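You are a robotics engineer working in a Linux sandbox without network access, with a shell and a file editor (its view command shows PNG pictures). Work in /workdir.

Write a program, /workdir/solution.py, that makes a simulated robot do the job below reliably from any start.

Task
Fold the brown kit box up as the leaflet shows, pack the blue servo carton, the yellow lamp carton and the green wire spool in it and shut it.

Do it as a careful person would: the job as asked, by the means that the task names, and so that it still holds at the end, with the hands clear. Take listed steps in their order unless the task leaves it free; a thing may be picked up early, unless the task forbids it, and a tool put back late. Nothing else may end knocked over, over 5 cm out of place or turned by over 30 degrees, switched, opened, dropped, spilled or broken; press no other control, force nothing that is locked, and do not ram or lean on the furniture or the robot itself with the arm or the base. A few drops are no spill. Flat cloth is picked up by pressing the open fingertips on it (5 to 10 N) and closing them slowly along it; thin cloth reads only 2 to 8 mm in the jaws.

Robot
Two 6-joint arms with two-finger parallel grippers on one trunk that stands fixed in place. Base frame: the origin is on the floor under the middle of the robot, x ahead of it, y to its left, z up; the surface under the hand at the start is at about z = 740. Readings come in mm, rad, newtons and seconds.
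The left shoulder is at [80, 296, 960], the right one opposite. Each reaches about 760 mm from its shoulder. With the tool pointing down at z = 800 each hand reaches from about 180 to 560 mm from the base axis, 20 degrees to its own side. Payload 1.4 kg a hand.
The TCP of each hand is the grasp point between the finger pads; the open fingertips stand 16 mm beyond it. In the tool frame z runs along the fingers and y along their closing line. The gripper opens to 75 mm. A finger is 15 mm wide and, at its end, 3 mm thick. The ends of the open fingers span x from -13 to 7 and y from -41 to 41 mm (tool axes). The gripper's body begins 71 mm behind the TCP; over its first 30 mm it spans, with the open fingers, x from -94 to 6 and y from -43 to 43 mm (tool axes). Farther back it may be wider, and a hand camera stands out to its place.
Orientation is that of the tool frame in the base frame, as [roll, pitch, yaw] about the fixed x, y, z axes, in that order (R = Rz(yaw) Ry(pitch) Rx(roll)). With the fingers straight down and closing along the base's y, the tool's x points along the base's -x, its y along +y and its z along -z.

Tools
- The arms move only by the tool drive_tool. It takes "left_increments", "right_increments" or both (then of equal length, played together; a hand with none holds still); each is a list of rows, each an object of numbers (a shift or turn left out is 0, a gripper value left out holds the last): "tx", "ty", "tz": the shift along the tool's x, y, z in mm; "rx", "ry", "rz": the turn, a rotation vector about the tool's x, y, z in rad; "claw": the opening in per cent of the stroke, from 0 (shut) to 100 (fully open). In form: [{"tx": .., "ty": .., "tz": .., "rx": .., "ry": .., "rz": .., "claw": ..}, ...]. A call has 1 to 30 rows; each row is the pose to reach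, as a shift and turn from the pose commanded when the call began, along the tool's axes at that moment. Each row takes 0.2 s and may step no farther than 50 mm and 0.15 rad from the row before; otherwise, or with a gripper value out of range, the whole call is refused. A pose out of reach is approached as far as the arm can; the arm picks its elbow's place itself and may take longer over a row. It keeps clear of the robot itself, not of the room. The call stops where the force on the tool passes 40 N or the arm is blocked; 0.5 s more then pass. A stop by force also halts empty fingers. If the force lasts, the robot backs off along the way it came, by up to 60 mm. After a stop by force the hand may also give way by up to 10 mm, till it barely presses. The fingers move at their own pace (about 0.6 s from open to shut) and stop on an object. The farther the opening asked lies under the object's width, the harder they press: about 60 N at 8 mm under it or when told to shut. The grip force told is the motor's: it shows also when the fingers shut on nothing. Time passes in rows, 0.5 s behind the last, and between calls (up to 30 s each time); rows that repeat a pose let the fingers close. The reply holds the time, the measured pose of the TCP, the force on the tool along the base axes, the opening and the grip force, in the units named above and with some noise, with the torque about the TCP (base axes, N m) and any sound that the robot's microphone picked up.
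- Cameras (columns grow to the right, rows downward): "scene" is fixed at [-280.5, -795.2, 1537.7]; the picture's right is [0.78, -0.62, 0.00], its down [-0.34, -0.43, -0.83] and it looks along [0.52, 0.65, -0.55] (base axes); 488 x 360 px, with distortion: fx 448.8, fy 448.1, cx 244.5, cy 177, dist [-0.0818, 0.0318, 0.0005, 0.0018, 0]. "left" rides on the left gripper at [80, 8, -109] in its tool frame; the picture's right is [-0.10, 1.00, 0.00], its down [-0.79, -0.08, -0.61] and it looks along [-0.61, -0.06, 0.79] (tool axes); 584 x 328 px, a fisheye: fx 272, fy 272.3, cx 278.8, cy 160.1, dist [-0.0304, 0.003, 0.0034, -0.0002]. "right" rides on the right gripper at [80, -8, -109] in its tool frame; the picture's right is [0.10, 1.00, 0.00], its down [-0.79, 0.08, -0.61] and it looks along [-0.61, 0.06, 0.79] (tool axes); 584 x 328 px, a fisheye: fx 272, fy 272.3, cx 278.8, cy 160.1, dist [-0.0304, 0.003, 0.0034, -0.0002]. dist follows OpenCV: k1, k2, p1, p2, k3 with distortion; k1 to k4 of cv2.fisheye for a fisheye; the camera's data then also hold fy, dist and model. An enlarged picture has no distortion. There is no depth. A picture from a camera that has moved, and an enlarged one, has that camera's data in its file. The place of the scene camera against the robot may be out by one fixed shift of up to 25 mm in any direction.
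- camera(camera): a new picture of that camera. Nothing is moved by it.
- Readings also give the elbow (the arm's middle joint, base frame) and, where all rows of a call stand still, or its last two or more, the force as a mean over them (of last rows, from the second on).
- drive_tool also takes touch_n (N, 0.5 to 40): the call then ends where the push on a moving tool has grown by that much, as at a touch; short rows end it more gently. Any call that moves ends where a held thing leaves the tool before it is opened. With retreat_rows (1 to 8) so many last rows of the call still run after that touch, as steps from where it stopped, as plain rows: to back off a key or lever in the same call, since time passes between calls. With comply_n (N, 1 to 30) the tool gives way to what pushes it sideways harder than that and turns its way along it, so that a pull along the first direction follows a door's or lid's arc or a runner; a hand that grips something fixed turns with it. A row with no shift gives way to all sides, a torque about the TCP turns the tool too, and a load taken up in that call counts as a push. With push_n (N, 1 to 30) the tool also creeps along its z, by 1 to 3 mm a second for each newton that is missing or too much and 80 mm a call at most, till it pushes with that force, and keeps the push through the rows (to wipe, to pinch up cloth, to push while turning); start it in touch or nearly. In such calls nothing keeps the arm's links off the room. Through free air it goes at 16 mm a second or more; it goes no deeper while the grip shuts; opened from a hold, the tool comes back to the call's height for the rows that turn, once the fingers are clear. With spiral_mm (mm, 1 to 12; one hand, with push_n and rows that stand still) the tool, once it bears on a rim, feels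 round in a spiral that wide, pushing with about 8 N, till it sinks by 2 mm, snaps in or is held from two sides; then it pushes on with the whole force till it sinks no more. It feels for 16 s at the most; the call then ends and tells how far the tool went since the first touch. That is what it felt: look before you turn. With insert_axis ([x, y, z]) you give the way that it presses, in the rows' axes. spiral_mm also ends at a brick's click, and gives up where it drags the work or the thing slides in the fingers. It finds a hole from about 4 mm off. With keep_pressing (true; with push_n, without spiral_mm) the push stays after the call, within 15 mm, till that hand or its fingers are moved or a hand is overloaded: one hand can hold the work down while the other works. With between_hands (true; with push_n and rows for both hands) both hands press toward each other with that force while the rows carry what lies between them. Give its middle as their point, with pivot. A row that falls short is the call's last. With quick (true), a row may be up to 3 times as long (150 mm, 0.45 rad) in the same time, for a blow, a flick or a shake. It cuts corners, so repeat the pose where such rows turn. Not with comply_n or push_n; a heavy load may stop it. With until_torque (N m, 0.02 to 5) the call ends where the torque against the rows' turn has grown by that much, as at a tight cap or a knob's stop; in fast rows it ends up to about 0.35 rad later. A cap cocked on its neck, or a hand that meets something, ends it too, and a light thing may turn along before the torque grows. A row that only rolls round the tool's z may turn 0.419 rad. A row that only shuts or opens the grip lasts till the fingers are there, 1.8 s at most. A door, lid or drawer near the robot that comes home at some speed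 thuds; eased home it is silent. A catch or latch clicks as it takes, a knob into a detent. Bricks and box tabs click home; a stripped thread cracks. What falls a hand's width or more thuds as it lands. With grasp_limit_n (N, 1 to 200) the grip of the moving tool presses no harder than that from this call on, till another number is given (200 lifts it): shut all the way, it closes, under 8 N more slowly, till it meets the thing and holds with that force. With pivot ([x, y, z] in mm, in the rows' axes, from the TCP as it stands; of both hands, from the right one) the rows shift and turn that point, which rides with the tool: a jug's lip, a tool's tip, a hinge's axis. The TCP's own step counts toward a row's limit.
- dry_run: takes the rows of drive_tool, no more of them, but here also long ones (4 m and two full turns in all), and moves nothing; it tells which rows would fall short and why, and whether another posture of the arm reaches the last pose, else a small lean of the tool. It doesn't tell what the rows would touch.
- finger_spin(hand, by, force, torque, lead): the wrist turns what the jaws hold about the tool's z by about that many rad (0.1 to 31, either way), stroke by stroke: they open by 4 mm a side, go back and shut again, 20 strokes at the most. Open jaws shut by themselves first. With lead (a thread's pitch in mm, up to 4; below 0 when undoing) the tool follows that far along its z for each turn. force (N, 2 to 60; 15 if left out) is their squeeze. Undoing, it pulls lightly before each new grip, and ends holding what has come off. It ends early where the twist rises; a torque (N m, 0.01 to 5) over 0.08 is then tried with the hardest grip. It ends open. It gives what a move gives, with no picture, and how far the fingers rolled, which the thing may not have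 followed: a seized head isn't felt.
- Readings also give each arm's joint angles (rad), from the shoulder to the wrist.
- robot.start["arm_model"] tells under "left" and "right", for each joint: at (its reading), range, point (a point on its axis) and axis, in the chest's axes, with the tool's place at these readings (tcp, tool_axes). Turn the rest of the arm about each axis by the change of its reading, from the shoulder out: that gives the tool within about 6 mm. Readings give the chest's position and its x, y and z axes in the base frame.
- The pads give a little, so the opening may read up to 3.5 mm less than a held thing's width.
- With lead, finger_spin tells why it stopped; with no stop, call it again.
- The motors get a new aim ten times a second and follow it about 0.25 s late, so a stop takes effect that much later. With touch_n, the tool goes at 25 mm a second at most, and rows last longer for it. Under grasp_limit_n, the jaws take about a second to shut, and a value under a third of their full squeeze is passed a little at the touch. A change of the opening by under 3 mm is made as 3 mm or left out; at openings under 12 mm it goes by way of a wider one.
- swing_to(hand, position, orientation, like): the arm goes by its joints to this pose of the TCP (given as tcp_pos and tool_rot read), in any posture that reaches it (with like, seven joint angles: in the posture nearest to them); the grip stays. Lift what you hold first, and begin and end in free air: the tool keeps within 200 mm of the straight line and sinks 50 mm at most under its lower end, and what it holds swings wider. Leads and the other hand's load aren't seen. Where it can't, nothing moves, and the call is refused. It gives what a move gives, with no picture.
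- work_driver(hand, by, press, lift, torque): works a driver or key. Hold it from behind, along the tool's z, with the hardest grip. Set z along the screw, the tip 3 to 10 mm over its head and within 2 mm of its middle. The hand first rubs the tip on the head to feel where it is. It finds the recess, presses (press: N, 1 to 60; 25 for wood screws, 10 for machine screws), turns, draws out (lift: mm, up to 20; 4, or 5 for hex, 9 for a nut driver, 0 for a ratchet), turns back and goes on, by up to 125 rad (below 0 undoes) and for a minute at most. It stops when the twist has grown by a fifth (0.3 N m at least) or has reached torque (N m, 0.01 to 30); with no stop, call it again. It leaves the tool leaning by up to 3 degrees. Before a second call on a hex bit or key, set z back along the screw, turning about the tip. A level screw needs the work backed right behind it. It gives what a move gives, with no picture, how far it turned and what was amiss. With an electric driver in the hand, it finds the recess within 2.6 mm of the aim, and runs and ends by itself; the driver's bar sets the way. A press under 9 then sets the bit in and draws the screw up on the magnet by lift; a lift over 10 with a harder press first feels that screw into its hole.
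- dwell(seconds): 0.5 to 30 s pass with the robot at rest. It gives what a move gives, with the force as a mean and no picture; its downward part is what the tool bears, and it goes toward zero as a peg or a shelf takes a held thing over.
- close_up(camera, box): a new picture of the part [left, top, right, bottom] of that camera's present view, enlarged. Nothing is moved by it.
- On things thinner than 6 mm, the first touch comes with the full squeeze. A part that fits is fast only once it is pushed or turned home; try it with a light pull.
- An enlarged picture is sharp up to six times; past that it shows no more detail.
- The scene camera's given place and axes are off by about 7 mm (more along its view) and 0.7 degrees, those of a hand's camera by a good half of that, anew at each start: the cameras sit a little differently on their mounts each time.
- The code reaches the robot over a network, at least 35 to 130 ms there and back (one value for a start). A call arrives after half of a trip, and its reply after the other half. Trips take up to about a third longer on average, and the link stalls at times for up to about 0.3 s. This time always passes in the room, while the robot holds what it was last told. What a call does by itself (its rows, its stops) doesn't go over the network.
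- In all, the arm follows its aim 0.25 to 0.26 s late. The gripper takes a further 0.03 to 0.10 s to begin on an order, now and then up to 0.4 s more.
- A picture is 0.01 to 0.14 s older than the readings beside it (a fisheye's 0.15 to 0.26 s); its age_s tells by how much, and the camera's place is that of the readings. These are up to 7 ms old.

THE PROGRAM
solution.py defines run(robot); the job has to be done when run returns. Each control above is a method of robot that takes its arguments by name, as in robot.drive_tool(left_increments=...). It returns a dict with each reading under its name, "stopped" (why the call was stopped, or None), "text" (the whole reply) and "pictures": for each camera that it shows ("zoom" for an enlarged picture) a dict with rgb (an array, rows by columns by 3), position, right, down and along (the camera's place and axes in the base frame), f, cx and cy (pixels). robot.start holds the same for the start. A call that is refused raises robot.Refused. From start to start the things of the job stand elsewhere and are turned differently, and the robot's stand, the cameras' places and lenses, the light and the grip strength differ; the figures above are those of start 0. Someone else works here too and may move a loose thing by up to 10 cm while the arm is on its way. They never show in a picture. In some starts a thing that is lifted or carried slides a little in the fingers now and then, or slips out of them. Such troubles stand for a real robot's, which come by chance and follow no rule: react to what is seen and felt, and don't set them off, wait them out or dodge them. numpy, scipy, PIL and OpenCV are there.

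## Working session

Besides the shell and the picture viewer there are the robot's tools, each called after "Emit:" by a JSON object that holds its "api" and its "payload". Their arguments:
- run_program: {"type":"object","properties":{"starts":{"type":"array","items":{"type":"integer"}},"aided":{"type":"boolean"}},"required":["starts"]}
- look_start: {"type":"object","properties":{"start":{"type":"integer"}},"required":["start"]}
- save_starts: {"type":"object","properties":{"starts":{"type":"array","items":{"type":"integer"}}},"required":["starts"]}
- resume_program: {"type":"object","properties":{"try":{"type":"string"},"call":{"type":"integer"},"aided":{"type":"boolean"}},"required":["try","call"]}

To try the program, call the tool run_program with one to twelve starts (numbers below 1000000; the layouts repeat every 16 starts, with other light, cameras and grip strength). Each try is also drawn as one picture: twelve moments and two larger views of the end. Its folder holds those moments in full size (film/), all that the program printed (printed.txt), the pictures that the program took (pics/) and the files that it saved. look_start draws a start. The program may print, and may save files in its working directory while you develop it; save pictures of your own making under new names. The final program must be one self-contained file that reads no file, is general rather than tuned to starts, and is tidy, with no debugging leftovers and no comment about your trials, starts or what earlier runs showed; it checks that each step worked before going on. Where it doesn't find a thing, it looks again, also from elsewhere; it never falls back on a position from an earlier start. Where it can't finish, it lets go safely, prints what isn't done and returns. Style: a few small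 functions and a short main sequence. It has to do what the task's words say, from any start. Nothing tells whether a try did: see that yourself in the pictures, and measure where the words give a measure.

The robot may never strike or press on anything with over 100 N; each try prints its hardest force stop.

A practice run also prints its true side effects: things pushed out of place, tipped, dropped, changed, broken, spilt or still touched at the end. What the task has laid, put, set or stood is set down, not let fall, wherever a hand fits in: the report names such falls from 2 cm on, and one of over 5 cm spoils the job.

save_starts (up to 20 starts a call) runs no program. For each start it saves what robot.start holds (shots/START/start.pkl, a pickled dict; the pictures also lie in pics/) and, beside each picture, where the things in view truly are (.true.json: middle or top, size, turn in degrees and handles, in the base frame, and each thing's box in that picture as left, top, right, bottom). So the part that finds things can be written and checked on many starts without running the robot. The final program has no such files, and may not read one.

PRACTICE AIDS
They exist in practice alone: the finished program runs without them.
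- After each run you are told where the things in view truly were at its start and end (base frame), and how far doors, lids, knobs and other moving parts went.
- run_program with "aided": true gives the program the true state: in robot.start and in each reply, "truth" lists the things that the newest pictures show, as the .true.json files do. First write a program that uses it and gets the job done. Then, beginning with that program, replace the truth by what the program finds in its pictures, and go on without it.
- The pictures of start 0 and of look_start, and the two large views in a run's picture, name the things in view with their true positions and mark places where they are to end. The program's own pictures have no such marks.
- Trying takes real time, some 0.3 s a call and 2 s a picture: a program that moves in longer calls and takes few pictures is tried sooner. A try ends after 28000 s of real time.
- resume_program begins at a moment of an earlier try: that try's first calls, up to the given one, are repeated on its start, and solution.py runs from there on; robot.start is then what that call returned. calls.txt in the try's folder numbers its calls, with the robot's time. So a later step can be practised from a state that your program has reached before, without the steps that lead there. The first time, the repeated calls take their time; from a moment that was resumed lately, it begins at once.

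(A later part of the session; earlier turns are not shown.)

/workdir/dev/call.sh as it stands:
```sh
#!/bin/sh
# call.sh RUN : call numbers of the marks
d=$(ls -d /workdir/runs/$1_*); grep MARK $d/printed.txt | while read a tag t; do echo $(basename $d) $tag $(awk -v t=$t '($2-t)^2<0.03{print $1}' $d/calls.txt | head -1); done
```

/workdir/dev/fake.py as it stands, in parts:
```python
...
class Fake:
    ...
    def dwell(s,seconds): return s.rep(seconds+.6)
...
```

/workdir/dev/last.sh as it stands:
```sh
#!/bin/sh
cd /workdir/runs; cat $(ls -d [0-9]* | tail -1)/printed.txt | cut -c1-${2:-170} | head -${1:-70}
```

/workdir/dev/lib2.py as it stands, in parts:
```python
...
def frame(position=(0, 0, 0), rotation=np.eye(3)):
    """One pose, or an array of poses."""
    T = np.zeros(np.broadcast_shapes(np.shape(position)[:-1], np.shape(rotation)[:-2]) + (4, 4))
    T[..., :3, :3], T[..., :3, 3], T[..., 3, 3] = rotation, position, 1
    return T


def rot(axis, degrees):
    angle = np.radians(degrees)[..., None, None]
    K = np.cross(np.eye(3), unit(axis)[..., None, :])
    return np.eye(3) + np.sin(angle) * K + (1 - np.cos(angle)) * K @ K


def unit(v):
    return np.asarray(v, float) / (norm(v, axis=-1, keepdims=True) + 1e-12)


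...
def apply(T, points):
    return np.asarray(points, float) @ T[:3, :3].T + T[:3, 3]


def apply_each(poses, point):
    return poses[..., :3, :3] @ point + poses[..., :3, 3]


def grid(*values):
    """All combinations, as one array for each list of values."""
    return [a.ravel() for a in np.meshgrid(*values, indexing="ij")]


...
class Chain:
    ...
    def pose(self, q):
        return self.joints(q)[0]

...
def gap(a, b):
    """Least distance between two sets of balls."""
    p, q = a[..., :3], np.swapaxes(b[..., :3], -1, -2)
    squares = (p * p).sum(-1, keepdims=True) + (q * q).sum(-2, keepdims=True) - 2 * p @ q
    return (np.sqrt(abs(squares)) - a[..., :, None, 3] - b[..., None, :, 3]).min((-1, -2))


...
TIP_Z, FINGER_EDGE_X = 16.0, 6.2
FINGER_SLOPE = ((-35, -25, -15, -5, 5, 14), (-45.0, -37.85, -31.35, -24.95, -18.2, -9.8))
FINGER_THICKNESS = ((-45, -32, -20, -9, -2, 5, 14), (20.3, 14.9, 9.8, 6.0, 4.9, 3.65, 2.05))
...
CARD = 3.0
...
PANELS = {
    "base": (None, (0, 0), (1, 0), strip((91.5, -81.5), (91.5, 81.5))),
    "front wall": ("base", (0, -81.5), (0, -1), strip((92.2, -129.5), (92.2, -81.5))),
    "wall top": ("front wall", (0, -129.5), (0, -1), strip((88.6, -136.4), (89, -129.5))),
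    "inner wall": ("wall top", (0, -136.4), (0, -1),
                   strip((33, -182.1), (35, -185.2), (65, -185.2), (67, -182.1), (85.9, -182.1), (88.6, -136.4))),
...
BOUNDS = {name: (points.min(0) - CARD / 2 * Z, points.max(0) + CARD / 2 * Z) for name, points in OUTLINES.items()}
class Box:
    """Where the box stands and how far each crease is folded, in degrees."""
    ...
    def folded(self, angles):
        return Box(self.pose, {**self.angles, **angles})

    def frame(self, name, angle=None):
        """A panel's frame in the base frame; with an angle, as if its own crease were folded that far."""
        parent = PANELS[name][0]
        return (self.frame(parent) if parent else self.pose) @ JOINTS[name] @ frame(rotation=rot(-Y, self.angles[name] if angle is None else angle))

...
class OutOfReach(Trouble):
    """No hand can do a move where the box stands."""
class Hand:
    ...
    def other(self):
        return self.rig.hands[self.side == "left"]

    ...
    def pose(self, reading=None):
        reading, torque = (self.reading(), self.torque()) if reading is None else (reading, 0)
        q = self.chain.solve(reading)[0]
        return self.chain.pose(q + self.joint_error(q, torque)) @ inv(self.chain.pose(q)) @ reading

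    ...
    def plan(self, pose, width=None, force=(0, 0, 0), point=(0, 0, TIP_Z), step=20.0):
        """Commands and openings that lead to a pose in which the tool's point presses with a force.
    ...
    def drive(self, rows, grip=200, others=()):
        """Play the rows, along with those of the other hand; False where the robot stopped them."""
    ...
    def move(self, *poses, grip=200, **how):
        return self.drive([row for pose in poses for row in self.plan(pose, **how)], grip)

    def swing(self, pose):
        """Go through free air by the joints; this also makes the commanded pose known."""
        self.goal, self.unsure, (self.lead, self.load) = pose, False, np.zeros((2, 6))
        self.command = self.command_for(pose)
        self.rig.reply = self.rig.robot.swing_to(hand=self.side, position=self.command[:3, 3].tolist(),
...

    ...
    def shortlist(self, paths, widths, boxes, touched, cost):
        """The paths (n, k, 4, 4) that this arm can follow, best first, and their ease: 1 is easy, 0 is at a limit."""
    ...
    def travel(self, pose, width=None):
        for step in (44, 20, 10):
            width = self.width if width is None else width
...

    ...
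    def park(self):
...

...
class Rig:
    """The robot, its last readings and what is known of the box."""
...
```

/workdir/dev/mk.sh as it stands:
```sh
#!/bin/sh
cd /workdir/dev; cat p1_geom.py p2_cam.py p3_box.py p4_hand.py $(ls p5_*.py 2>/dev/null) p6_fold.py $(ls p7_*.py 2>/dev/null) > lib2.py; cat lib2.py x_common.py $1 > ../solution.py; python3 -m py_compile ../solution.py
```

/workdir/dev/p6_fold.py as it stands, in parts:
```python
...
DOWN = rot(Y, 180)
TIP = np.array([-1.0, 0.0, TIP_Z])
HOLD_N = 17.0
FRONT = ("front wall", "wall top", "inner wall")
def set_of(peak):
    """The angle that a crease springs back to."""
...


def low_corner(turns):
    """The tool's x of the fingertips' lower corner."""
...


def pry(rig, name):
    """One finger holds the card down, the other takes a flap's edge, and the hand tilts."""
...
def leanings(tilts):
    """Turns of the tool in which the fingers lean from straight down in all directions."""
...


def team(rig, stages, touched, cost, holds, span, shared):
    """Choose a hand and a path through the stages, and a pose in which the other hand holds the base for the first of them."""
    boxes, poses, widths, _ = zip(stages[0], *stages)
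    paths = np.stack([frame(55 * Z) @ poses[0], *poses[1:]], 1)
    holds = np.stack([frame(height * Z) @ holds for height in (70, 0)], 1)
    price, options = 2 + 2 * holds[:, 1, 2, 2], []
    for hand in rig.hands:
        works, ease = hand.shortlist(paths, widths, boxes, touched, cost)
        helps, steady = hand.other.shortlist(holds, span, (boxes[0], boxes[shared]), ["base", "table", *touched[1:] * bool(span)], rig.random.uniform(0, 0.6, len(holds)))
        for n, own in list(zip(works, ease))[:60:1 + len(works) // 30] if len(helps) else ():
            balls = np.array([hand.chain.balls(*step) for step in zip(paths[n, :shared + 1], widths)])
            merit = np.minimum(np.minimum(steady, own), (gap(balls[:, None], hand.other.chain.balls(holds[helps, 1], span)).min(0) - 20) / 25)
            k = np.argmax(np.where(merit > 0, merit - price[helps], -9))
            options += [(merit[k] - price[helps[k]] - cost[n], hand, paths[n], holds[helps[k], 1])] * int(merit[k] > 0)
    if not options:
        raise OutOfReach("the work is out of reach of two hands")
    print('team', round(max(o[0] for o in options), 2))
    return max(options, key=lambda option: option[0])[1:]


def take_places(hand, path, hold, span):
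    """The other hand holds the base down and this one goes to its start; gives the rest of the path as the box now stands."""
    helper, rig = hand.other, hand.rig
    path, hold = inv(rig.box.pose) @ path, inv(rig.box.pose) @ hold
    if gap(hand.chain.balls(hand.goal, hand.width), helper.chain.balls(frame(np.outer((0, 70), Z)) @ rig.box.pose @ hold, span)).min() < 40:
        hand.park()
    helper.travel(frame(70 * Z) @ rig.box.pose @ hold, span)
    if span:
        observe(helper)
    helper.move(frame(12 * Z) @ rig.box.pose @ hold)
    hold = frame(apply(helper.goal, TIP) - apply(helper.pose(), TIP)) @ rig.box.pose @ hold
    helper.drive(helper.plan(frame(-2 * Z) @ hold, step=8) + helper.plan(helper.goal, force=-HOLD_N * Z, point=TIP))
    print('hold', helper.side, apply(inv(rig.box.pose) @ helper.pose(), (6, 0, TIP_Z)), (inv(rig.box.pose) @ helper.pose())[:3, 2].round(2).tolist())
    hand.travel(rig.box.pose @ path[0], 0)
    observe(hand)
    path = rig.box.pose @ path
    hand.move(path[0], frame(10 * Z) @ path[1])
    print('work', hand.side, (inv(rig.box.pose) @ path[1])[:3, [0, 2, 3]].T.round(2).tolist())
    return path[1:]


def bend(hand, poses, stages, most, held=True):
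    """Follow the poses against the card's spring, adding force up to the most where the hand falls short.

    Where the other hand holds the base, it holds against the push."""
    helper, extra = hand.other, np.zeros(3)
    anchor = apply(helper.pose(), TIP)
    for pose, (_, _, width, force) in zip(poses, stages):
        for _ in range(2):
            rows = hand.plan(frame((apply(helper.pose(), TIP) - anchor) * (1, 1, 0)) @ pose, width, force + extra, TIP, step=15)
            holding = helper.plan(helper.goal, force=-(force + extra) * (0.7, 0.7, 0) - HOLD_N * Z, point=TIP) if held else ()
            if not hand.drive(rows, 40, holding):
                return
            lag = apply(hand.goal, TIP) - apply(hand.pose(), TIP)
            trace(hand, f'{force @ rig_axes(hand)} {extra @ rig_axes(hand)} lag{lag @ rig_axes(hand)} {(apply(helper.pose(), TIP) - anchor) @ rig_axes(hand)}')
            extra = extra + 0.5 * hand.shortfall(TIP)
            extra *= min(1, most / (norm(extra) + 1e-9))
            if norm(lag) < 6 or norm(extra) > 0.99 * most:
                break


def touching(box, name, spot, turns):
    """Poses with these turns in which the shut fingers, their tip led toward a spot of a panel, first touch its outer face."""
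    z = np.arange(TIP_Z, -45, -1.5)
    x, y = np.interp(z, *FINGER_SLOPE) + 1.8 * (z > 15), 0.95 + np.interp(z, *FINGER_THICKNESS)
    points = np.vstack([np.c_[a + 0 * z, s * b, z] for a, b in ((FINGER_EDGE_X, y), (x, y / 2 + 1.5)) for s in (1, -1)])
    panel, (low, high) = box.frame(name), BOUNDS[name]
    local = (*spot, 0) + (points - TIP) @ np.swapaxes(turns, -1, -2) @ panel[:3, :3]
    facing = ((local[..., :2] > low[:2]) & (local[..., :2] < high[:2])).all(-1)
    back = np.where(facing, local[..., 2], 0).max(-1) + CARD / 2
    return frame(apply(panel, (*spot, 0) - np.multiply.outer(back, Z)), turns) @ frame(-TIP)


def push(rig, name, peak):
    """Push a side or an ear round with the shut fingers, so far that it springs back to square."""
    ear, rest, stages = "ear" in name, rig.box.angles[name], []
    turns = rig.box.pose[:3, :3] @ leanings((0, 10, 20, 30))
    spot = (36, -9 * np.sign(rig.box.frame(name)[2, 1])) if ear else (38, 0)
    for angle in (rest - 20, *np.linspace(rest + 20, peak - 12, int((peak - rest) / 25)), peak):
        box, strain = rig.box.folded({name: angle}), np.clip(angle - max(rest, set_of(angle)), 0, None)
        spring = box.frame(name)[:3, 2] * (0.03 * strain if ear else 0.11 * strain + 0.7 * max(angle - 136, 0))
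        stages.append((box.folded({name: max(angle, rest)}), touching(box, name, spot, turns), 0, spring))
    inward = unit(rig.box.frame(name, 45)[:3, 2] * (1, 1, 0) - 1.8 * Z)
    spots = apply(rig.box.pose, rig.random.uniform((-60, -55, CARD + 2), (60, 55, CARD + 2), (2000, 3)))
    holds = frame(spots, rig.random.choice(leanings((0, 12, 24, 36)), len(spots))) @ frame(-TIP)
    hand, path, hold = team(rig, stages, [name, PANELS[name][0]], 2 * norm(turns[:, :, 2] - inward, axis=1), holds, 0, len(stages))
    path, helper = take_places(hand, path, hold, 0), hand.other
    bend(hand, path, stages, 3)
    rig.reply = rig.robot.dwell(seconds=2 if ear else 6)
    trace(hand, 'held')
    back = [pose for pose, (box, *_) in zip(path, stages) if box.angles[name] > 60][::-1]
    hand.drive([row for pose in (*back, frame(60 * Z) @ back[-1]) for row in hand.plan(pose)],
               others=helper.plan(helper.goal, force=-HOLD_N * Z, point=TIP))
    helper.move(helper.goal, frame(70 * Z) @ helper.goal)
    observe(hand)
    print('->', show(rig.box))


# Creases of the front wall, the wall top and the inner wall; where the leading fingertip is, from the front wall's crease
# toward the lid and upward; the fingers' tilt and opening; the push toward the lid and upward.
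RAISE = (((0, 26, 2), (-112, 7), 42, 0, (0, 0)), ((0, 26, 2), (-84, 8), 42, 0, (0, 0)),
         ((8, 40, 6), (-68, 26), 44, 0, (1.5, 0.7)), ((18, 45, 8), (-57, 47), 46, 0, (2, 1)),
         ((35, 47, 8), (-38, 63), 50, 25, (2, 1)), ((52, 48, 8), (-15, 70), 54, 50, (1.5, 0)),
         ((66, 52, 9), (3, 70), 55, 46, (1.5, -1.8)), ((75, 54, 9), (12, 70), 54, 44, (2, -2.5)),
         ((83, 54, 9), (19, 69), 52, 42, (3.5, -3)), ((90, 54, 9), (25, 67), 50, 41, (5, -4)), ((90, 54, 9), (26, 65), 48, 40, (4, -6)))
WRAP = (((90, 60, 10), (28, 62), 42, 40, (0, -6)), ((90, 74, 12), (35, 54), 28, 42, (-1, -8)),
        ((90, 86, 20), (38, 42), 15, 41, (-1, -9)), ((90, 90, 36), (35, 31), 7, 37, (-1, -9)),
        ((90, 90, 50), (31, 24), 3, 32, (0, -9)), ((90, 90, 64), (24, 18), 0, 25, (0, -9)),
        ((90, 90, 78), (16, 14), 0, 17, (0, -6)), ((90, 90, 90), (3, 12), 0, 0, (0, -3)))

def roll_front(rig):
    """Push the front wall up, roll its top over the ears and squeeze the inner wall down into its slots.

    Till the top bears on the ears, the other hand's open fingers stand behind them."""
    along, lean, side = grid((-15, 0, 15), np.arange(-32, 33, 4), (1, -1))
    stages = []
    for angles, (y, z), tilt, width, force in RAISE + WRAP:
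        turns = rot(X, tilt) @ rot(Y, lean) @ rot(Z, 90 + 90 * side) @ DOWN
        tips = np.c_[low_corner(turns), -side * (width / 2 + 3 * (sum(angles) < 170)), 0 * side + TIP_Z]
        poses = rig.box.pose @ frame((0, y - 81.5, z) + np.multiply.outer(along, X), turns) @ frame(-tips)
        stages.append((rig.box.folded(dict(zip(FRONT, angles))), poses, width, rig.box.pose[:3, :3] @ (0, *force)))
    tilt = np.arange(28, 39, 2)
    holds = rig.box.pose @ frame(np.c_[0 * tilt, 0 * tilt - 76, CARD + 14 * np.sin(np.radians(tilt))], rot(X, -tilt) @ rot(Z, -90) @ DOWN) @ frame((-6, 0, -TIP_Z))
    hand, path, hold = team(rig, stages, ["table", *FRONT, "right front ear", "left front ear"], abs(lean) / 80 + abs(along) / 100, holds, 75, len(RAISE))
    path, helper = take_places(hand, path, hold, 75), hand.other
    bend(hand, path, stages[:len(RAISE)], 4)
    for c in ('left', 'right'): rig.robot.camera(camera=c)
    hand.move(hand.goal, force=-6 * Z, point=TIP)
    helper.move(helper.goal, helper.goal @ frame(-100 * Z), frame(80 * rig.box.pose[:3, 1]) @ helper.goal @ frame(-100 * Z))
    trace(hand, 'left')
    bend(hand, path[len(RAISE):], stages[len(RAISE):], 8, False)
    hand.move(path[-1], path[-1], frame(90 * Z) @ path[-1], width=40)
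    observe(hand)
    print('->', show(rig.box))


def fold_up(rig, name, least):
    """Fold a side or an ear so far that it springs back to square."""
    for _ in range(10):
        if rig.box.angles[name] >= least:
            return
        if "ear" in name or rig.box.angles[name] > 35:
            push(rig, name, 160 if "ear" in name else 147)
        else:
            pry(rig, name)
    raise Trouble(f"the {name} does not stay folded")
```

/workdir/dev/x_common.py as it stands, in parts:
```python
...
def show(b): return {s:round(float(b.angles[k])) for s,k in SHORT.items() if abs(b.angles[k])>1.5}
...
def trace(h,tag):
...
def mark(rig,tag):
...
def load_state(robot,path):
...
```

Emit:
{"api": "resume_program", "payload": {"try": "033_start2", "call": 143, "aided": true}}

```text
start 2: the program ran to its end; ended at 682 s after 247 calls; force stops 0; side effects: none; picture: runs/045_start2/film.png
truly, at the start (base frame, mm): brown kit box middle [414.0, -106.0, 741.0], turned -162.0 degrees; blue servo carton middle [397.0, 198.0, 751.0], turned -97.0 degrees; brown kit box inside top [414.0, -108.0, 743.0], turned -162.0 degrees; yellow lamp carton middle [583.0, 174.0, 750.0], turned 151.0 degrees; green wire spool middle [484.0, 276.0, 751.0], turned 77.0 degrees; brown kit box right front ear middle [271.0, -38.0, 741.0], turned to -0.0 degrees (shut 90.0, open 0.0); brown kit box right side middle [303.0, -141.0, 741.0], turned to 0.0 degrees (shut 90.0, open 0.0); brown kit box front wall middle [382.0, -5.0, 741.0], turned to -0.0 degrees (shut 90.0, open 0.0); brown kit box wall top middle [374.0, 21.0, 741.0], turned to -0.0 degrees (shut 90.0, open 0.0); brown kit box inner wall middle [366.0, 47.0, 741.0], turned to 0.0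 degrees (shut 90.0, open 0.0); brown kit box right back ear middle [335.0, -241.0, 741.0], turned to 0.0 degrees (shut 90.0, open 0.0); brown kit box back wall middle [446.0, -207.0, 741.0], turned to -0.0 degrees (shut 90.0, open 0.0); brown kit box left front ear middle [492.0, 31.0, 741.0], turned to -0.0 degrees (shut 90.0, open 0.0); brown kit box left side middle [524.0, -71.0, 741.0], turned to 0.0 degrees (shut 90.0, open 0.0); brown kit box right lid wing middle [376.0, -338.0, 741.0], turned to 0.0 degrees (shut 90.0, open 0.0); brown kit box left back ear middle [556.0, -172.0, 741.0], turned to 0.0 degrees (shut 90.0, open 0.0)
truly, at the end (base frame, mm): brown kit box middle [426.0, -44.0, 742.0], turned 177.0 degrees; blue servo carton middle [397.0, 198.0, 751.0], turned -97.0 degrees; brown kit box inside top [426.0, -46.0, 743.0], turned 177.0 degrees; yellow lamp carton middle [583.0, 174.0, 750.0], turned 151.0 degrees; green wire spool middle [484.0, 276.0, 751.0], turned 77.0 degrees; brown kit box left back ear middle [494.0, -128.0, 771.0], turned to 85.4 degrees (shut 90.0, open 0.0); brown kit box right front ear middle [360.0, 37.0, 772.0], turned to 90.7 degrees (shut 90.0, open 0.0); brown kit box left front ear middle [499.0, 33.0, 772.0], turned to 86.1 degrees (shut 90.0, open 0.0); brown kit box front wall middle [431.0, 61.0, 742.0], turned to 0.0 degrees (shut 90.0, open 0.0); brown kit box right side middle [328.0, -40.0, 765.0], turned to 74.6 degrees (shut 90.0, open 0.0); brown kit box wall top middle [432.0, 89.0, 742.0], turned to 0.2 degrees (shut 90.0, open 0.0); brown kit box back wall middle [421.0, -150.0, 742.0], turned to -0.0 degrees (shut 90.0, open 0.0); brown kit box left side middle [523.0, -49.0, 765.0], turned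 to 75.4 degrees (shut 90.0, open 0.0); brown kit box left lid wing middle [522.0, -258.0, 742.0], turned to 0.1 degrees (shut 90.0, open 0.0); brown kit box inner wall middle [433.0, 115.0, 742.0], turned to 1.2 degrees (shut 90.0, open 0.0); brown kit box lid middle [416.0, -250.0, 741.0], turned to 0.0 degrees (shut 90.0, open 0.0)
truly, parts that move: brown kit box right front ear turns from 90 (shut) to 0 (open) degrees: -0 at the start, -26.1 to 161.7 on the way, 90.7 at the end; brown kit box right side turns from 90 (shut) to 0 (open) degrees: 0 at the start, 0 to 145.6 on the way, 74.6 at the end; brown kit box front wall turns from 90 (shut) to 0 (open) degrees: -0 at the start, -5.7 to 0.3 on the way, 0 at the end; brown kit box wall top turns from 90 (shut) to 0 (open) degrees: -0 at the start, -0 to 1.6 on the way, 0.2 at the end; brown kit box inner wall turns from 90 (shut) to 0 (open) degrees: 0 at the start, 0 to 2.8 on the way, 1.2 at the end; brown kit box right back ear turns from 90 (shut) to 0 (open) degrees: 0 at the start, -26.1 to 148 on the way, 84.2 at the end; brown kit box back wall turns from 90 (shut) to 0 (open) degrees: -0 at the start, -0.2 to 1.5 on the way, -0 at the end; brown kit box left front ear turns from 90 (shut) to 0 (open) degrees: -0 at the start, -22.4 to 153.3 on the way, 86.1 at the end
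2] [ 0.1 -0.1 -0.1]   ls89 lfe70
   [-0.2  1.4 -0. ] [ 0.3 -0.5  0.4] lag[-0.6 -2.  -1.7] [-0.2 -0.  -0.1]   lfe95
   [-0.9  1.4 -0.1] [ 0.1 -0.6  0.2] lag[ 4.2 -2.5 -3.8] [-0.  -0.6 -0. ]   ls80 lfe123
   [-0.9  1.4 -0.1] [ 0.4 -0.8  0.1] lag[ 3.4 -2.2 -3.1] [-0.1 -0.3 -0.2]   ls80 lfe121
   [-1.7  1.1 -0.1] [ 0.6 -1.   0.1] lag[ 5.   1.1 -1.9] [-0.1 -0.6 -0. ]   ls78 lfe145
   [-2.   0.7 -0.2] [ 0.9 -0.9  0. ] lag[ 3.6  2.7 -1.1] [-0.4 -0.6 -0.1]   ls75 lfe153
   held   ls75 lfe153
-> {'rs': 79, 'rfe': 91, 'rbe': -11, 'ls': 76, 'lfe': 86, 'lbe': -9}
MARK left_front_ear 598.7
team -0.7
hold left [-60.3 -30.7   2.6] [-0.05, 0.58, -0.81]
work right [[0.47, 0.81, -0.34], [-0.17, -0.3, -0.94], [129.89, 106.36, 25.14]]
   [0. 0. 0.] [0. 0. 0.] lag[-1.8 -1.5  0.2] [-0.  -0.1 -0.1]   
   [-0.3 -0.   0.1] [-0.2 -0.2 -0.4] lag[ 0.2  2.4 -0.1] [ 0.3  0.8 -0.1]   rs88 rbe-2
   [-0.5 -0.4  0.1] [-0.1  0.1 -0.1] lag[-2.8  2.7  0.1] [0.6 1.2 0. ]   rs92 rbe18
   [-0.4 -0.9  0.1] [-0.4  0.4 -0.1] lag[-4.6  1.5  1.3] [0.2 1.3 0.3]   rs92 rbe51
   [ 0.1 -1.3 -0. ] [-0.6  0.7  0.2] lag[-3.7 -0.7  0.9] [0.2 1.4 0.3]   rs92 rbe83
   [ 0.8 -1.4 -0.2] [-0.9  0.7  0.1] lag[-1.7 -1.5 -0.4] [-0.1  1.1  0.3]   rs92 rbe120
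   [ 1.7 -1.1 -0.3] [-1.1  0.5 -0.4] lag[-1.9 -1.3  0.6] [-0.1  0.9  0.5]   rbe144
   [ 2.  -0.7 -0.4] [-1.2  0.4 -0.5] lag[-3.  -3.5  1.8] [0.3 1.  0.3]   rs75 rbe148
   held   rs75 rbe148
-> {'rs': 75, 'rfe': 91, 'rbe': 84, 'ls': 76, 'lfe': 86, 'lbe': -9}
MARK right_back_ear 639.2
team 0.06
hold left [ 10.8 -40.2   4.2] [-0.12, 0.17, -0.98]
work right [[-0.47, 0.81, -0.34], [0.17, -0.3, -0.94], [-131.28, 106.42, 22.8]]
   [0. 0. 0.] [0. 0. 0.] lag[-1.5  1.1  0.8] [0. 0. 0.]   
   [ 0.3 -0.1  0.1] [-0.1  0.1  0.1] lag[ 1.9  0.2 -1.2] [-0.1 -0.1  0. ]   ls86 lbe-2
   [ 0.5 -0.4  0.1] [ 0.   0.1 -0.1] lag[2.3 3.1 0.3] [-0.2 -0.1  0. ]   ls92 lbe17
   [ 0.4 -0.9  0.1] [0.2 0.3 0.2] lag[ 2.3  2.1 -0.6] [ 0.  -0.2 -0.1]   ls92 lbe47
   [-0.1 -1.4 -0. ] [0.3 0.5 0.2] lag[2.2 0.8 0.2] [0.3 0.3 0.1]   ls92 lbe84
   [-0.8 -1.4 -0.2] [0.4 0.6 0.3] lag[ 6.5  0.8 -3.4] [ 0.3  0.4 -0.1]   ls90 lbe127
   [-0.8 -1.4 -0.2] [ 0.7  0.5 -0.1] lag[ 3.1  0.7 -2.4] [ 0.5  0.4 -0. ]   ls91 lbe124
   [-1.7 -1.1 -0.4] [ 0.8  0.5 -0.5] lag[ 4.  -0.7 -0.5] [0.4 1.1 0.3]   ls78 lbe147
   [-2.  -0.7 -0.5] [ 1.1  0.4 -0.5] lag[-0.  -2.9  1.1] [ 0.3 -0.1 -0.1]   lbe150
   held   lbe150
-> {'rs': 75, 'rfe': 91, 'rbe': 84, 'ls': 75, 'lfe': 86, 'lbe': 85}
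MARK left_back_ear 680.7
MARK end 681.9
```

```bash
cd /workdir/dev; ./last.sh 100 150
```

```text
carry left side right 0.28 [  9.2 -30.8   0. ] [-0.8  0.6  0. ] [90, 90, 90, 90, 78]
   pinched w2  ls90
   carried w2  
-> {'rs': 76, 'ls': 77} [396.6 -50.3] -180.0
MARK slid 284.6
team 0.17
hold left [-43.5 -49.5   3.3] [0.01, 0.59, -0.81]
work right [[-0.0, 1.0, 0.0], [-0.34, 0.0, -0.94], [125.08, 1.0, 43.45]]
   [0. 0. 0.] [0. 0. 0.] lag[-0.7 -1.9  0.6] [0. 0. 0.]   
   [-2.2 -0.  -0.2] [ 0.  -0.1  0.1] lag[2.8 0.3 0.6] [1.4 0.9 0.2]   rs99
   [-4.6 -0.  -4.6] [ 0.5 -0.1  0.7] lag[0.3 0.7 1.6] [2.  2.1 0.4]   rs136
   [ -8.2  -0.  -12.6] [ 0.8 -0.1  1.2] lag[-2.2  0.7 -1.6] [1.9 2.3 0.4]   rs142 rfe-14 rbe-13
   held   rs146 rfe-26 rbe-26
-> {'rs': 86, 'rfe': -11, 'rbe': -11, 'ls': 77}
team -0.38
hold left [ 45.8 -31.    4. ] [-0.18, 0.11, -0.98]
work right [[-0.01, -0.99, 0.15], [0.09, -0.15, -0.98], [-123.28, 1.42, 43.08]]
   [0. 0. 0.] [0. 0. 0.] lag[-1.1  0.6  1.3] [0. 0. 0.]   
   [ 2.2  0.  -0.3] [-0.   0.1  0.2] lag[-4.9 -1.6  4.7] [-0.5 -0.8  0. ]   ls103
   [ 2.2  0.  -0.3] [-0.2  0.2  0.7] lag[-4.8 -2.   0.5] [-0.5 -0.8  0. ]   ls101
   [ 4.5 -0.  -4.5] [-0.6 -0.1  0.5] lag[-0.4 -0.5  1.8] [-0.6 -1.1 -0.1]   ls136
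   [  8.2   0.  -12.6] [-0.5  0.   0.8] lag[ 3.7  0.4 -0.2] [-1.2 -2.4 -0.4]   ls143 lfe-17
   held   ls144 lfe-22
-> {'rs': 86, 'rfe': -11, 'rbe': -11, 'ls': 85, 'lfe': -9}
MARK sides 362.1
team 0.15
hold right [-33.   39.2   2.1] [0.2, -0.35, -0.91]
work left [[0.45, -0.84, -0.3], [-0.3, 0.17, -0.94], [122.44, -109.18, 29.93]]
   [0. 0. 0.] [0. 0. 0.] lag[-1.4  1.   0.6] [0. 0. 0.]   
   [-0.3  0.   0. ] [-0.1  0.   0. ] lag[ 0.1 -2.1  0.7] [-0.2 -0.   0.1]   rs90 rfe-3
   [-0.5  0.4  0. ] [ 0.  -0.2  0.6] lag[-0.9 -3.  -0.2] [ 0.1 -0.4  0.2]   rs100 rfe11
   [-0.4  0.9  0. ] [-0.1 -0.4  0.6] lag[-14.9   3.9   1.8] [ 0.2 -0.5  0.2]   fw-2 rs106 rfe10
   [-0.4  0.9  0. ] [-1.7 -0.2 -1. ] lag[-14.6   4.1   1.6] [-0.3 -1.2  0.4]   fw-2 rs107 rfe10
   [ 0.1  1.3 -0. ] [-2.4 -0.  -1.8] lag[-29.7  17.3   5.7] [-0.3 -1.2  0.3]   fw-3 rs111 rfe11
   [ 0.8  1.4 -0.1] [-2.2  0.5 -1.9] lag[-37.8  26.8  10.8] [-0.1 -0.9  0.7]   fw-4 iw2 rs114 rfe11
   [ 1.7  1.1 -0.1] [-2.3  0.8 -1.7] lag[-33.6  29.    9.7] [-0.2 -0.3  0.6]   fw-2 iw2 rs110 rfe10
   [ 2.   0.7 -0.1] [-2.2  1.1 -1.7] lag[-32.   29.3  10.5] [-0.1 -0.1  0.5]   fw-2 rs110 rfe10
   held   fw-2 rs110 rfe8
-> {'rs': 86, 'rfe': 2, 'rbe': -11, 'ls': 85, 'lfe': -9}
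team 0.01
hold right [-31.3  51.6   2.2] [0.0, 0.0, -1.0]
work left [[-0.03, -0.95, -0.3], [-0.17, 0.3, -0.94], [118.62, -114.28, 30.07]]
   [0. 0. 0.] [0. 0. 0.] lag[-0.8  1.4  0.7] [0. 0. 0.]   
   [-0.5  0.2  0. ] [0.  0.1 0.1] lag[ 1.5 -3.1 -1.2] [ 0.3 -0.4 -0.1]   rs92 rfe8
   [-0.5  0.6  0. ] [ 0.  -0.1  0. ] lag[-3.3 -1.8  0.6] [ 0.5 -1.1  0.1]   rs96 rfe17
   [-0.3  1.   0. ] [-0.3 -0.3 -0.1] lag[-16.2   5.5   3.9] [ 0.5 -1.6  0.1]   rs98 rfe17
   [-0.3  1.   0. ] [-1.6 -0.  -1.2] lag[-16.    5.2   4. ] [ 0.3 -3.   0.5]   rs99 rfe17
   [ 0.2  1.4 -0. ] [-2.4  0.2 -1.8] lag[-27.9  15.1   7.5] [ 0.3 -2.9  0.6]   fw-2 rs103 rfe17
   [ 0.9  1.4 -0.1] [-2.3  0.6 -1.8] lag[-35.   24.5  10.9] [ 0.8 -2.3  0.4]   fw-4 rs106 rfe17
   [ 1.7  1.1 -0.1] [-2.2  1.  -1.8] lag[-28.3  37.3  10. ] [-0.8  1.3  0.3]   fw-4 rs106 rfe17
   [ 2.   0.7 -0.1] [-1.8  1.6 -1.8] lag[-26.1  38.4   8.5] [-2.7  6.8  0.5]   fw-3 rs104 rfe17
   held   fw-3 rs104 rfe17
-> {'rs': 86, 'rbe': -11, 'ls': 85, 'lfe': -9}
team 0.34
hold right [-45.7  57.5   2.1] [0.11, -0.17, -0.98]
work left [[0.45, -0.84, -0.3], [-0.3, 0.17, -0.94], [115.85, -113.88, 30.44]]
   [0. 0. 0.] [0. 0. 0.] lag[-0.6 -0.   0.7] [-0. -0.  0.]   
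   [-0.5  0.2  0. ] [ 0.  -0.1  0.2] lag[-0.2 -1.5 -0.1] [ 0.1 -0.3 -0.2]   rs90 rfe8
   [-0.5  0.6  0. ] [-0.  -0.2  0.2] lag[-4.7 -0.8  1. ] [ 0.3 -0.6 -0.1]   rs101 rfe13
   [-0.3  1.   0. ] [-0.5 -0.3  0. ] lag[-17.4   6.6   3.7] [ 0.2 -0.8  0.1]   fw-3 rs108 rfe13
   [-0.3  1.   0. ] [-2.1  0.  -1.3] lag[-16.9   6.8   3.7] [ 0.2 -1.9  0. ]   fw-3 rs108 rfe13
   [ 0.2  1.4 -0. ] [-2.5  0.2 -1.7] lag[-29.   20.2   5.9] [ 0.2 -2.   0.2]   fw-4 rs112 rfe13
   [ 0.9  1.4 -0.1] [-2.2  0.7 -1.9] lag[-36.5  23.9  11. ] [ 0.2 -1.4  0.3]   fw-4 rs114 rfe12
   [ 1.7  1.1 -0.1] [-2.3  0.9 -1.7] lag[-31.3  24.6  11.8] [-0.1 -0.5  0.2]   rs109
   [ 2.   0.7 -0.1] [-2.4  1.2 -1.4] lag[-31.3  29.1  13.9] [ 0.  -0.3  0.1]   rs110
   held   rs110
-> {'rs': 86, 'rfe': 3, 'rbe': -11, 'ls': 85, 'lfe': -9, 'lbe': -9}
team 0.33
hold right [-44.9  44.6   2.1] [-0.16, -0.38, -0.91]
work left [[0.47, -0.81, -0.34], [-0.17, 0.3, -0.94], [117.64, -114.94, 30.13]]
   [0. 0. 0.] [0. 0. 0.] lag[-1.8  1.4  0.1] [-0. -0.  0.]   
   [-0.5  0.2  0. ] [-0.2  0.2 -0.3] lag[ 1.7 -3.4 -1. ] [ 0.2 -0.6 -0. ]   rs93 rfe10
   [-0.5  0.6  0. ] [-0.1 -0.1 -0.3] lag[-9.1 -1.4  0.7] [ 0.9 -0.6 -0.2]   rs100 rfe14
   [-0.5  0.6  0. ] [-0.8 -0.3 -0.8] lag[-7.  -1.5  0.6] [ 0.8 -0.2  0.1]   rs102 rfe14
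   [-0.3  1.1  0. ] [-1.4 -0.5 -1.2] lag[-17.7   8.8   2.6] [ 1.  -1.5  0.5]   fw-5 rs112 rfe14
   [ 0.2  1.4 -0. ] [-2.1  0.2 -2.1] lag[-30.6  16.9   6.7] [ 1.2 -1.6  0.6]   fw-6 iw3 rs116 rfe14
   [ 0.9  1.4 -0.1] [-2.2  0.8 -1.9] lag[-34.5  20.8   7.2] [ 0.7 -1.5  0.8]   fw-5 wt2 rs116 rfe12
   [ 1.7  1.1 -0.1] [-2.1  1.1 -1.9] lag[-24.9  36.5   6.3] [ 0.8 -0.7  0.7]   fw-5 rs117 rfe12
   [ 2.   0.7 -0.1] [-1.6  1.7 -1.9] lag[-23.8  35.6   5.7] [-0.6  1.8  0.5]   fw-4 rs116 rfe12
   held   fw-4 rs116 rfe11
-> {'rs': 86, 'rfe': 3, 'rbe': -11, 'ls': 85, 'lfe': -9, 'lbe': -9}
team 0.26
hold right [40.9 49.1  4.6] [0.13, -0.15, -0.98]
work left [[0.87, 0.5, 0.0], [-0.17, 0.3, -0.94], [137.32, -107.85, 29.12]]
   [0. 0. 0.] [0. 0. 0.] lag[-1.3  0.8  0.2] [-0. -0.  0.]   
   [-0.5  0.2  0. ] [-0.1  0.1 -0.2] lag[ 0.4 -2.6 -0.4] [ 0.3 -0.3 -0.1]   rs92 rfe17
   [-0.5  0.6  0. ] [-0.  -0.2  0.1] lag[-5.2  0.   0.3] [ 0.3 -0.2 -0.1]   rs93 rfe37
   [-0.3  1.1  0. ] [-0.4 -0.2 -0.2] lag[-4.4 -0.3  1.1] [ 0.5 -0.3 -0.4]   rs92 rfe61
   [ 0.2  1.4 -0. ] [-0.6 -0.2 -0.2] lag[-3.3 -0.1  1.4] [ 0.7 -0.1 -0.4]   rs91 rfe93
   [ 0.9  1.4 -0.1] [-0.8 -0.3  0. ] lag[-1.6 -0.6 -0.2] [ 0.8  0.1 -0.5]   rfe124
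   [ 1.7  1.1 -0.1] [-0.9 -0.4 -0.1] lag[-2.2 -1.   0.9] [ 0.6  0.4 -0.4]   rs80 rfe151
   [ 2.   0.7 -0.1] [-1.  -0.6  0.1] lag[-3.3  0.5  1.1] [-0.1  1.2 -0.3]   rs79 rfe162
   held   rs79 rfe162
-> {'rs': 79, 'rfe': 91, 'rbe': -11, 'ls': 85, 'lfe': -9, 'lbe': -9}
MARK right_front_ear 520.5
team -0.62
hold right [-40.9  45.1   3.2] [-0.21, -0.55, -0.81]
work left [[-0.53, -0.81, -0.25], [-0.25, 0.43, -0.87], [-138.86, -99.83, 26.31]]
   [0. 0. 0.] [0. 0. 0.] lag[-0.9 -0.2  0.2] [-0. -0. -0.]   
   [0.3 0.1 0. ] [-0.1  0.  -0.1] lag[ 4.4 -3.7 -4. ] [ 0.3 -0.3 -0.1]   ls89
```

```bash
cd /workdir/dev; ./call.sh 045; python3 - <<'EOF'
s=open('p6_fold.py').read()
# team draws its own holds again
a=s.index('def team'); b=s.index('def bend')
s=s[:a]+'''def team(rig, stages, touched, cost):
    """Choose a hand and a path through the stages, and a pose in which the other hand holds the base down meanwhile."""
    boxes, poses, widths, _ = zip(stages[0], *stages)
    paths = np.stack([frame(55 * Z) @ poses[0], *poses[1:]], 1)
    spots = apply(rig.box.pose, rig.random.uniform((-60, -55, CARD + 2), (60, 55, CARD + 2), (2000, 3)))
    holds = frame(spots[:, None] + np.outer((70, 0), Z), rig.random.choice(leanings((0, 12, 24, 36)), (len(spots), 1))) @ frame(-TIP)
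    price, options = 2 + 2 * holds[:, 1, 2, 2], []
    for hand in rig.hands:
        works, ease = hand.shortlist(paths, widths, boxes, touched, cost)
        helps, steady = hand.other.shortlist(holds, 0, boxes[:1] + boxes[-2:-1], ["base", "table"], rig.random.uniform(0, 0.6, len(holds)))
        theirs = hand.other.chain.balls(holds[helps, 1], 0)
        for n, own in list(zip(works, ease))[:60:1 + len(works) // 30] if len(helps) else ():
            balls = np.array([hand.chain.balls(*step) for step in zip(paths[n], widths)])
            merit = np.minimum(np.minimum(steady, own), (gap(balls[:, None], theirs).min(0) - 20) / 25)
            k = np.argmax(np.where(merit > 0, merit - price[helps], -9))
            options += [(merit[k] - price[helps[k]] - cost[n], hand, paths[n], holds[helps[k], 1])] * int(merit[k] > 0)
    if not options:
        raise OutOfReach("the work is out of reach of two hands")
    print('team', round(max(o[0] for o in options), 2))
    return max(options, key=lambda option: option[0])[1:]


def take_places(hand, path, hold):
    """The other hand holds the base down and this one goes to its start; gives the rest of the path as the box now stands."""
    helper, rig = hand.other, hand.rig
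    path = inv(rig.box.pose) @ path
    if gap(hand.chain.balls(hand.goal, hand.width), helper.chain.balls(frame(np.outer((0, 70), Z)) @ hold, 0)).min() < 40:
        hand.park()
    helper.travel(frame(70 * Z) @ hold, 0)
    helper.drive(helper.plan(frame(12 * Z) @ hold) + helper.plan(frame(-2 * Z) @ hold, step=8) + helper.plan(helper.goal, force=-HOLD_N * Z, point=TIP))
    print('hold', helper.side, apply(inv(rig.box.pose) @ helper.pose(), (6, 0, TIP_Z)), (inv(rig.box.pose) @ helper.pose())[:3, 2].round(2).tolist())
    hand.travel(rig.box.pose @ path[0], 0)
    observe(hand)
    path = rig.box.pose @ path
    hand.move(path[0], frame(10 * Z) @ path[1])
    print('work', hand.side, (inv(rig.box.pose) @ path[1])[:3, [0, 2, 3]].T.round(2).tolist())
    return hand, path[1:]


'''+s[b:]
s=s.replace('''def bend(hand, poses, stages, most, held=True):''','''def bend(hand, poses, stages, most):''').replace('''    Where the other hand holds the base, it holds against the push."""''','''    The other hand holds against the push."""''').replace(" point=TIP) if held else ()"," point=TIP)")
a=s.index('def touching'); b=s.index('# Creases of the front wall')
s=s[:a]+'''def touching(box, name, spot, turns):
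    """Poses with these turns in which the shut fingers, their tip led toward a spot of a panel, first touch its outer face.

    Also gives how far the fingers' upper part then stays off the panel."""
    z = np.arange(TIP_Z, -45, -1.5)
    x, y = np.interp(z, *FINGER_SLOPE) + 1.8 * (z > 15), 0.95 + np.interp(z, *FINGER_THICKNESS)
    points = np.vstack([np.c_[a + 0 * z, s * b, z] for a, b in ((FINGER_EDGE_X, y), (x, y / 2 + 1.5)) for s in (1, -1)])
    panel, (low, high) = box.frame(name), BOUNDS[name]
    local = (*spot, 0) + (points - TIP) @ np.swapaxes(turns, -1, -2) @ panel[:3, :3]
    depth = np.where(((local[..., :2] > low[:2]) & (local[..., :2] < high[:2])).all(-1), local[..., 2], -9)
    back = depth.max(-1).clip(0)
    poses = frame(apply(panel, (*spot, 0) - np.multiply.outer(back + CARD / 2, Z)), turns) @ frame(-TIP)
    return poses, back - depth[:, points[:, 2] < -8].max(-1)


def push(rig, name, peak):
    """Push a side or an ear round with the shut fingers, so far that it springs back to square."""
    ear, rest, stages = "ear" in name, rig.box.angles[name], []
    turns = rig.box.pose[:3, :3] @ leanings((0, 10, 20, 30))
    spot = (40, -9 * np.sign(rig.box.frame(name)[2, 1])) if ear else (38, 0)
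    for angle in (rest - 20, *np.linspace(rest + 20, peak - 12, int((peak - rest) / 25)), peak):
        box, strain = rig.box.folded({name: angle}), np.clip(angle - max(rest, set_of(angle)), 0, None)
        spring = box.frame(name)[:3, 2] * (0.03 * strain if ear else 0.11 * strain + 0.7 * max(angle - 136, 0))
        stages.append((box.folded({name: max(angle, rest)}), touching(box, name, spot, turns)[0], 0, spring))
    cost = 2 * norm(turns[:, :, 2] - unit(rig.box.frame(name, 45)[:3, 2] * (1, 1, 0) - 1.8 * Z), axis=1)
    if ear:
        cost = cost / 2 + sum(4 - touching(rig.box.folded({name: angle}), name, spot, turns)[1].clip(0, 4) for angle in (0, 25)) / 3
    hand, path = take_places(*team(rig, stages, [name, PANELS[name][0]], cost))
    bend(hand, path, stages, 3)
    rig.reply = rig.robot.dwell(seconds=3 if ear else 6 if peak > 120 else 0.5)
    trace(hand, 'held')
    back, helper = [pose for pose, (box, *_) in zip(path, stages) if box.angles[name] > 60][::-1], hand.other
    hand.drive([row for pose in (*back, frame(60 * Z) @ back[-1]) for row in hand.plan(pose)],
               others=helper.plan(helper.goal, force=-HOLD_N * Z, point=TIP))
    helper.move(helper.goal, frame(70 * Z) @ helper.goal)
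    observe(hand)
    print('->', show(rig.box))


'''+s[b:]
a=s.index('def roll_front'); b=s.index('def fold_up')
s=s[:a]+'''def roll_front(rig):
    """Push the front wall up, roll its top over the ears and squeeze the inner wall down into its slots."""
    along, lean, side = grid((-15, 0, 15), np.arange(-32, 33, 4), (1, -1))
    stages = []
    for angles, (y, z), tilt, width, force in RAISE + WRAP:
        turns = rot(X, tilt) @ rot(Y, lean) @ rot(Z, 90 + 90 * side) @ DOWN
        tips = np.c_[low_corner(turns), -side * (width / 2 + 3 * (sum(angles) < 170)), 0 * side + TIP_Z]
        poses = rig.box.pose @ frame((0, y - 81.5, z) + np.multiply.outer(along, X), turns) @ frame(-tips)
        stages.append((rig.box.folded(dict(zip(FRONT, angles))), poses, width, rig.box.pose[:3, :3] @ (0, *force)))
    hand, path = take_places(*team(rig, stages, ["table", *FRONT, "right front ear", "left front ear"], abs(lean) / 80 + abs(along) / 100))
    bend(hand, path, stages, 6)
    hand.move(path[-1], path[-1], frame(90 * Z) @ path[-1], width=40)
    hand.other.move(hand.other.goal, frame(70 * Z) @ hand.other.goal)
    observe(hand)
    print('->', show(rig.box))


'''+s[b:]
open('p6_fold.py','w').write(s)
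EOF
cat > x16.py <<'EOF'
def main(robot):
    rig=load_state(robot,'045_start2/left_back_ear.pkl')
    for _ in range(5):
        if rig.box.angles['wall top']<22: pry(rig,'inner wall')
    mark(rig,'pried')
    push(rig,'right side',95)
    push(rig,'left side',95); mark(rig,'nudged')
    roll_front(rig)
EOF
./mk.sh x16.py; cat > t6.py <<'EOF'
from fake import *
import time
globals().update({k:v for k,v in vars(S).items() if not k.startswith('__')})
S.observe=lambda h:None; S.trace=lambda *a:None
rb=Fake(2); rig=S.Rig(rb)
A={'right side':86,'left side':86,'wall top':26,'inner wall':2,**{f'{a} {b} ear':85 for a in('left','right') for b in('front','back')}}
for x,y,yaw in [(426,-44,177),(400,-100,190),(400,0,180),(400,-50,160),(450,50,160)]:
    rig.box=Box(frame((x,y,740),rot(Z,yaw)),A); t=time.time(); print((x,y,yaw))
    try:
        for h in rig.hands: h.swing(h.home)
        S.roll_front(rig)
    except Trouble as e: print(e)
for x,y,yaw in [(400,-50,180)]:
  for name in ('right front ear','left front ear','right back ear','left back ear'):
    rig.box=Box(frame((x,y,740),rot(Z,yaw)),{'right side':86,'left side':86,name:-10}); t=time.time(); print((x,y,yaw),name)
    try:
        for h in rig.hands: h.swing(h.home)
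        S.push(rig,name,155)
    except Trouble as e: print(e)
EOF
OMP_NUM_THREADS=1 python3 t6.py 2>&1 | grep -v "^->\|^hold" | cut -c1-150
```

```text
045_start2 slid 155
045_start2 sides 191
045_start2 right_front_ear 297
045_start2 left_front_ear 344
045_start2 right_back_ear 366
045_start2 left_back_ear 389
045_start2 end 390
(426, -44, 177)
team 0.77
work left [[1.0, 0.05, -0.05], [-0.07, 0.67, -0.74], [-4.87, -206.69, 17.16]]
(400, -100, 190)
team 0.58
work left [[1.0, -0.0, -0.0], [-0.0, 0.67, -0.74], [1.0, -206.44, 16.88]]
(400, 0, 180)
team 0.83
work left [[1.0, -0.0, -0.0], [-0.0, 0.67, -0.74], [1.0, -206.44, 16.88]]
(400, -50, 160)
team 0.26
work left [[0.85, 0.35, -0.39], [-0.53, 0.57, -0.63], [18.39, -206.94, 17.44]]
(450, 50, 160)
team 0.37
work left [[0.94, 0.23, -0.25], [-0.34, 0.63, -0.7], [-0.17, -207.16, 17.69]]
(400, -50, 180) right front ear
team 0.09
work left [[0.45, -0.84, -0.3], [-0.3, 0.17, -0.94], [123.88, -113.06, 29.88]]
(400, -50, 180) left front ear
team 0.45
work left [[-0.5, -0.75, -0.43], [0.0, 0.5, -0.87], [-129.58, -112.21, 27.83]]
(400, -50, 180) right back ear
team -0.34
work right [[0.06, 0.9, -0.43], [0.25, -0.43, -0.87], [141.02, 102.1, 26.72]]
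(400, -50, 180) left back ear
team 0.58
work right [[-0.0, 0.87, -0.5], [-0.0, -0.5, -0.87], [-135.49, 108.62, 27.32]]
```

```bash
cd /workdir/dev; cat > t12.py <<'EOF'
from fake import *
globals().update({k:v for k,v in vars(S).items() if not k.startswith('__')})
def T(x,z): x,z=unit(x),unit(z); return np.c_[x,np.cross(z,x),z]
turns=np.array([T([0.45,-0.84,-0.3],[-0.3,0.17,-0.94]),T([-0.03,-0.95,-0.3],[-0.17,0.3,-0.94]),T([0.47,-0.81,-0.34],[-0.17,0.3,-0.94]),T([0.87,0.5,0],[-0.17,0.3,-0.94]),T([0.47,0.81,-0.34],[-0.17,-0.3,-0.94])*[[1],[-1],[1]]*[1,-1,1]])
name='right front ear'
box=Box(frame((0,0,0)),{'right side':86})
print(box.frame(name),BOUNDS[name])
for a in (-10,0,10,25,45):
    b=box.folded({name:a}); P,m=touching(b,name,(36,-9*np.sign(b.frame(name)[2,1])),turns); print(a,m,apply(inv(b.frame(name)),apply_each(P,TIP))[:,2],apply_each(P,TIP)[0])
EOF
python3 t12.py
```

```text
[[  0.    0.1  -1.   93.2]
 [ -1.    0.    0.  -78.4]
 [  0.    1.    0.1  25.9]
 [  0.    0.    0.    1. ]] (array([  0. , -20.9,  -1.5]), array([59.4, 21.6,  1.5]))
-10 [8. 0. 7. 0. 7.] [ -9.4 -10.6 -13.8 -30.8 -13.8] [ 108.1 -112.2   15.9]
0 [13.6  0.  12.8  0.  12.8] [-12.2  -7.8 -16.  -27.8 -16. ] [ 104.8 -114.4   16.1]
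10 [18.9  1.8 18.3  0.  18.3] [-14.7  -6.6 -17.8 -23.3 -17.8] [ 100.8 -116.4   16.4]
25 [25.  10.6 25.2 17.1 25.2] [-17.6 -10.6 -19.5 -14.6 -19.5] [  93.3 -118.5   16.9]
45 [27.3 20.7 27.3  7.3 27.3] [-19.8 -15.  -19.8  -6.3 -19.8] [  81.2 -117.9   17.8]
```

```bash
cd /workdir/dev; python3 - <<'EOF'
s=open('p6_fold.py').read()
s=s.replace('''    Also gives how far the fingers' upper part then stays off the panel."""''','''    Also gives how near the fingers then come to the panel 20 mm or more above the spot."""''')
s=s.replace('''    depth = np.where(((local[..., :2] > low[:2]) & (local[..., :2] < high[:2])).all(-1), local[..., 2], -9)
''','''    depth = np.where(((local[..., :2] > low[:2]) & (local[..., :2] < high[:2])).all(-1), local[..., 2], -50)
''')
s=s.replace("back - depth[:, points[:, 2] < -8].max(-1)","back - np.where((local - (*spot, 0)) @ panel[2, :3] > 20, depth, -50).max(-1)")
open('p6_fold.py','w').write(s)
EOF
./mk.sh x16.py; python3 t12.py | tail -5;  OMP_NUM_THREADS=1 python3 t6.py 2>&1 | grep -v "^->\|^hold" | cut -c1-150 | tail -12
```

```text
-10 [0. 0. 0. 0. 0.] [ -9.4 -10.6 -13.8 -30.8 -13.8] [ 108.1 -112.2   15.9]
0 [0. 0. 0. 0. 0.] [-12.2  -7.8 -16.  -27.8 -16. ] [ 104.8 -114.4   16.1]
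10 [0. 0. 0. 0. 0.] [-14.7  -6.6 -17.8 -23.3 -17.8] [ 100.8 -116.4   16.4]
25 [0. 0. 0. 0. 0.] [-17.6 -10.6 -19.5 -14.6 -19.5] [  93.3 -118.5   16.9]
45 [0.  0.  0.  6.6 0. ] [-19.8 -15.  -19.8  -6.3 -19.8] [  81.2 -117.9   17.8]
(400, -50, 180) right front ear
team -1.09
work left [[-0.47, -0.87, 0.17], [-0.34, 0.0, -0.94], [125.33, -109.39, 30.23]]
(400, -50, 180) left front ear
team -1.05
work left [[0.43, -0.75, -0.5], [-0.25, 0.43, -0.87], [-136.28, -104.41, 26.95]]
(400, -50, 180) right back ear
team -1.61
work right [[0.49, -0.86, 0.15], [0.15, -0.09, -0.98], [148.79, 91.48, 28.81]]
(400, -50, 180) left back ear
team -1.04
work right [[0.5, 0.75, -0.43], [-0.0, -0.5, -0.87], [-132.67, 109.85, 27.55]]
```

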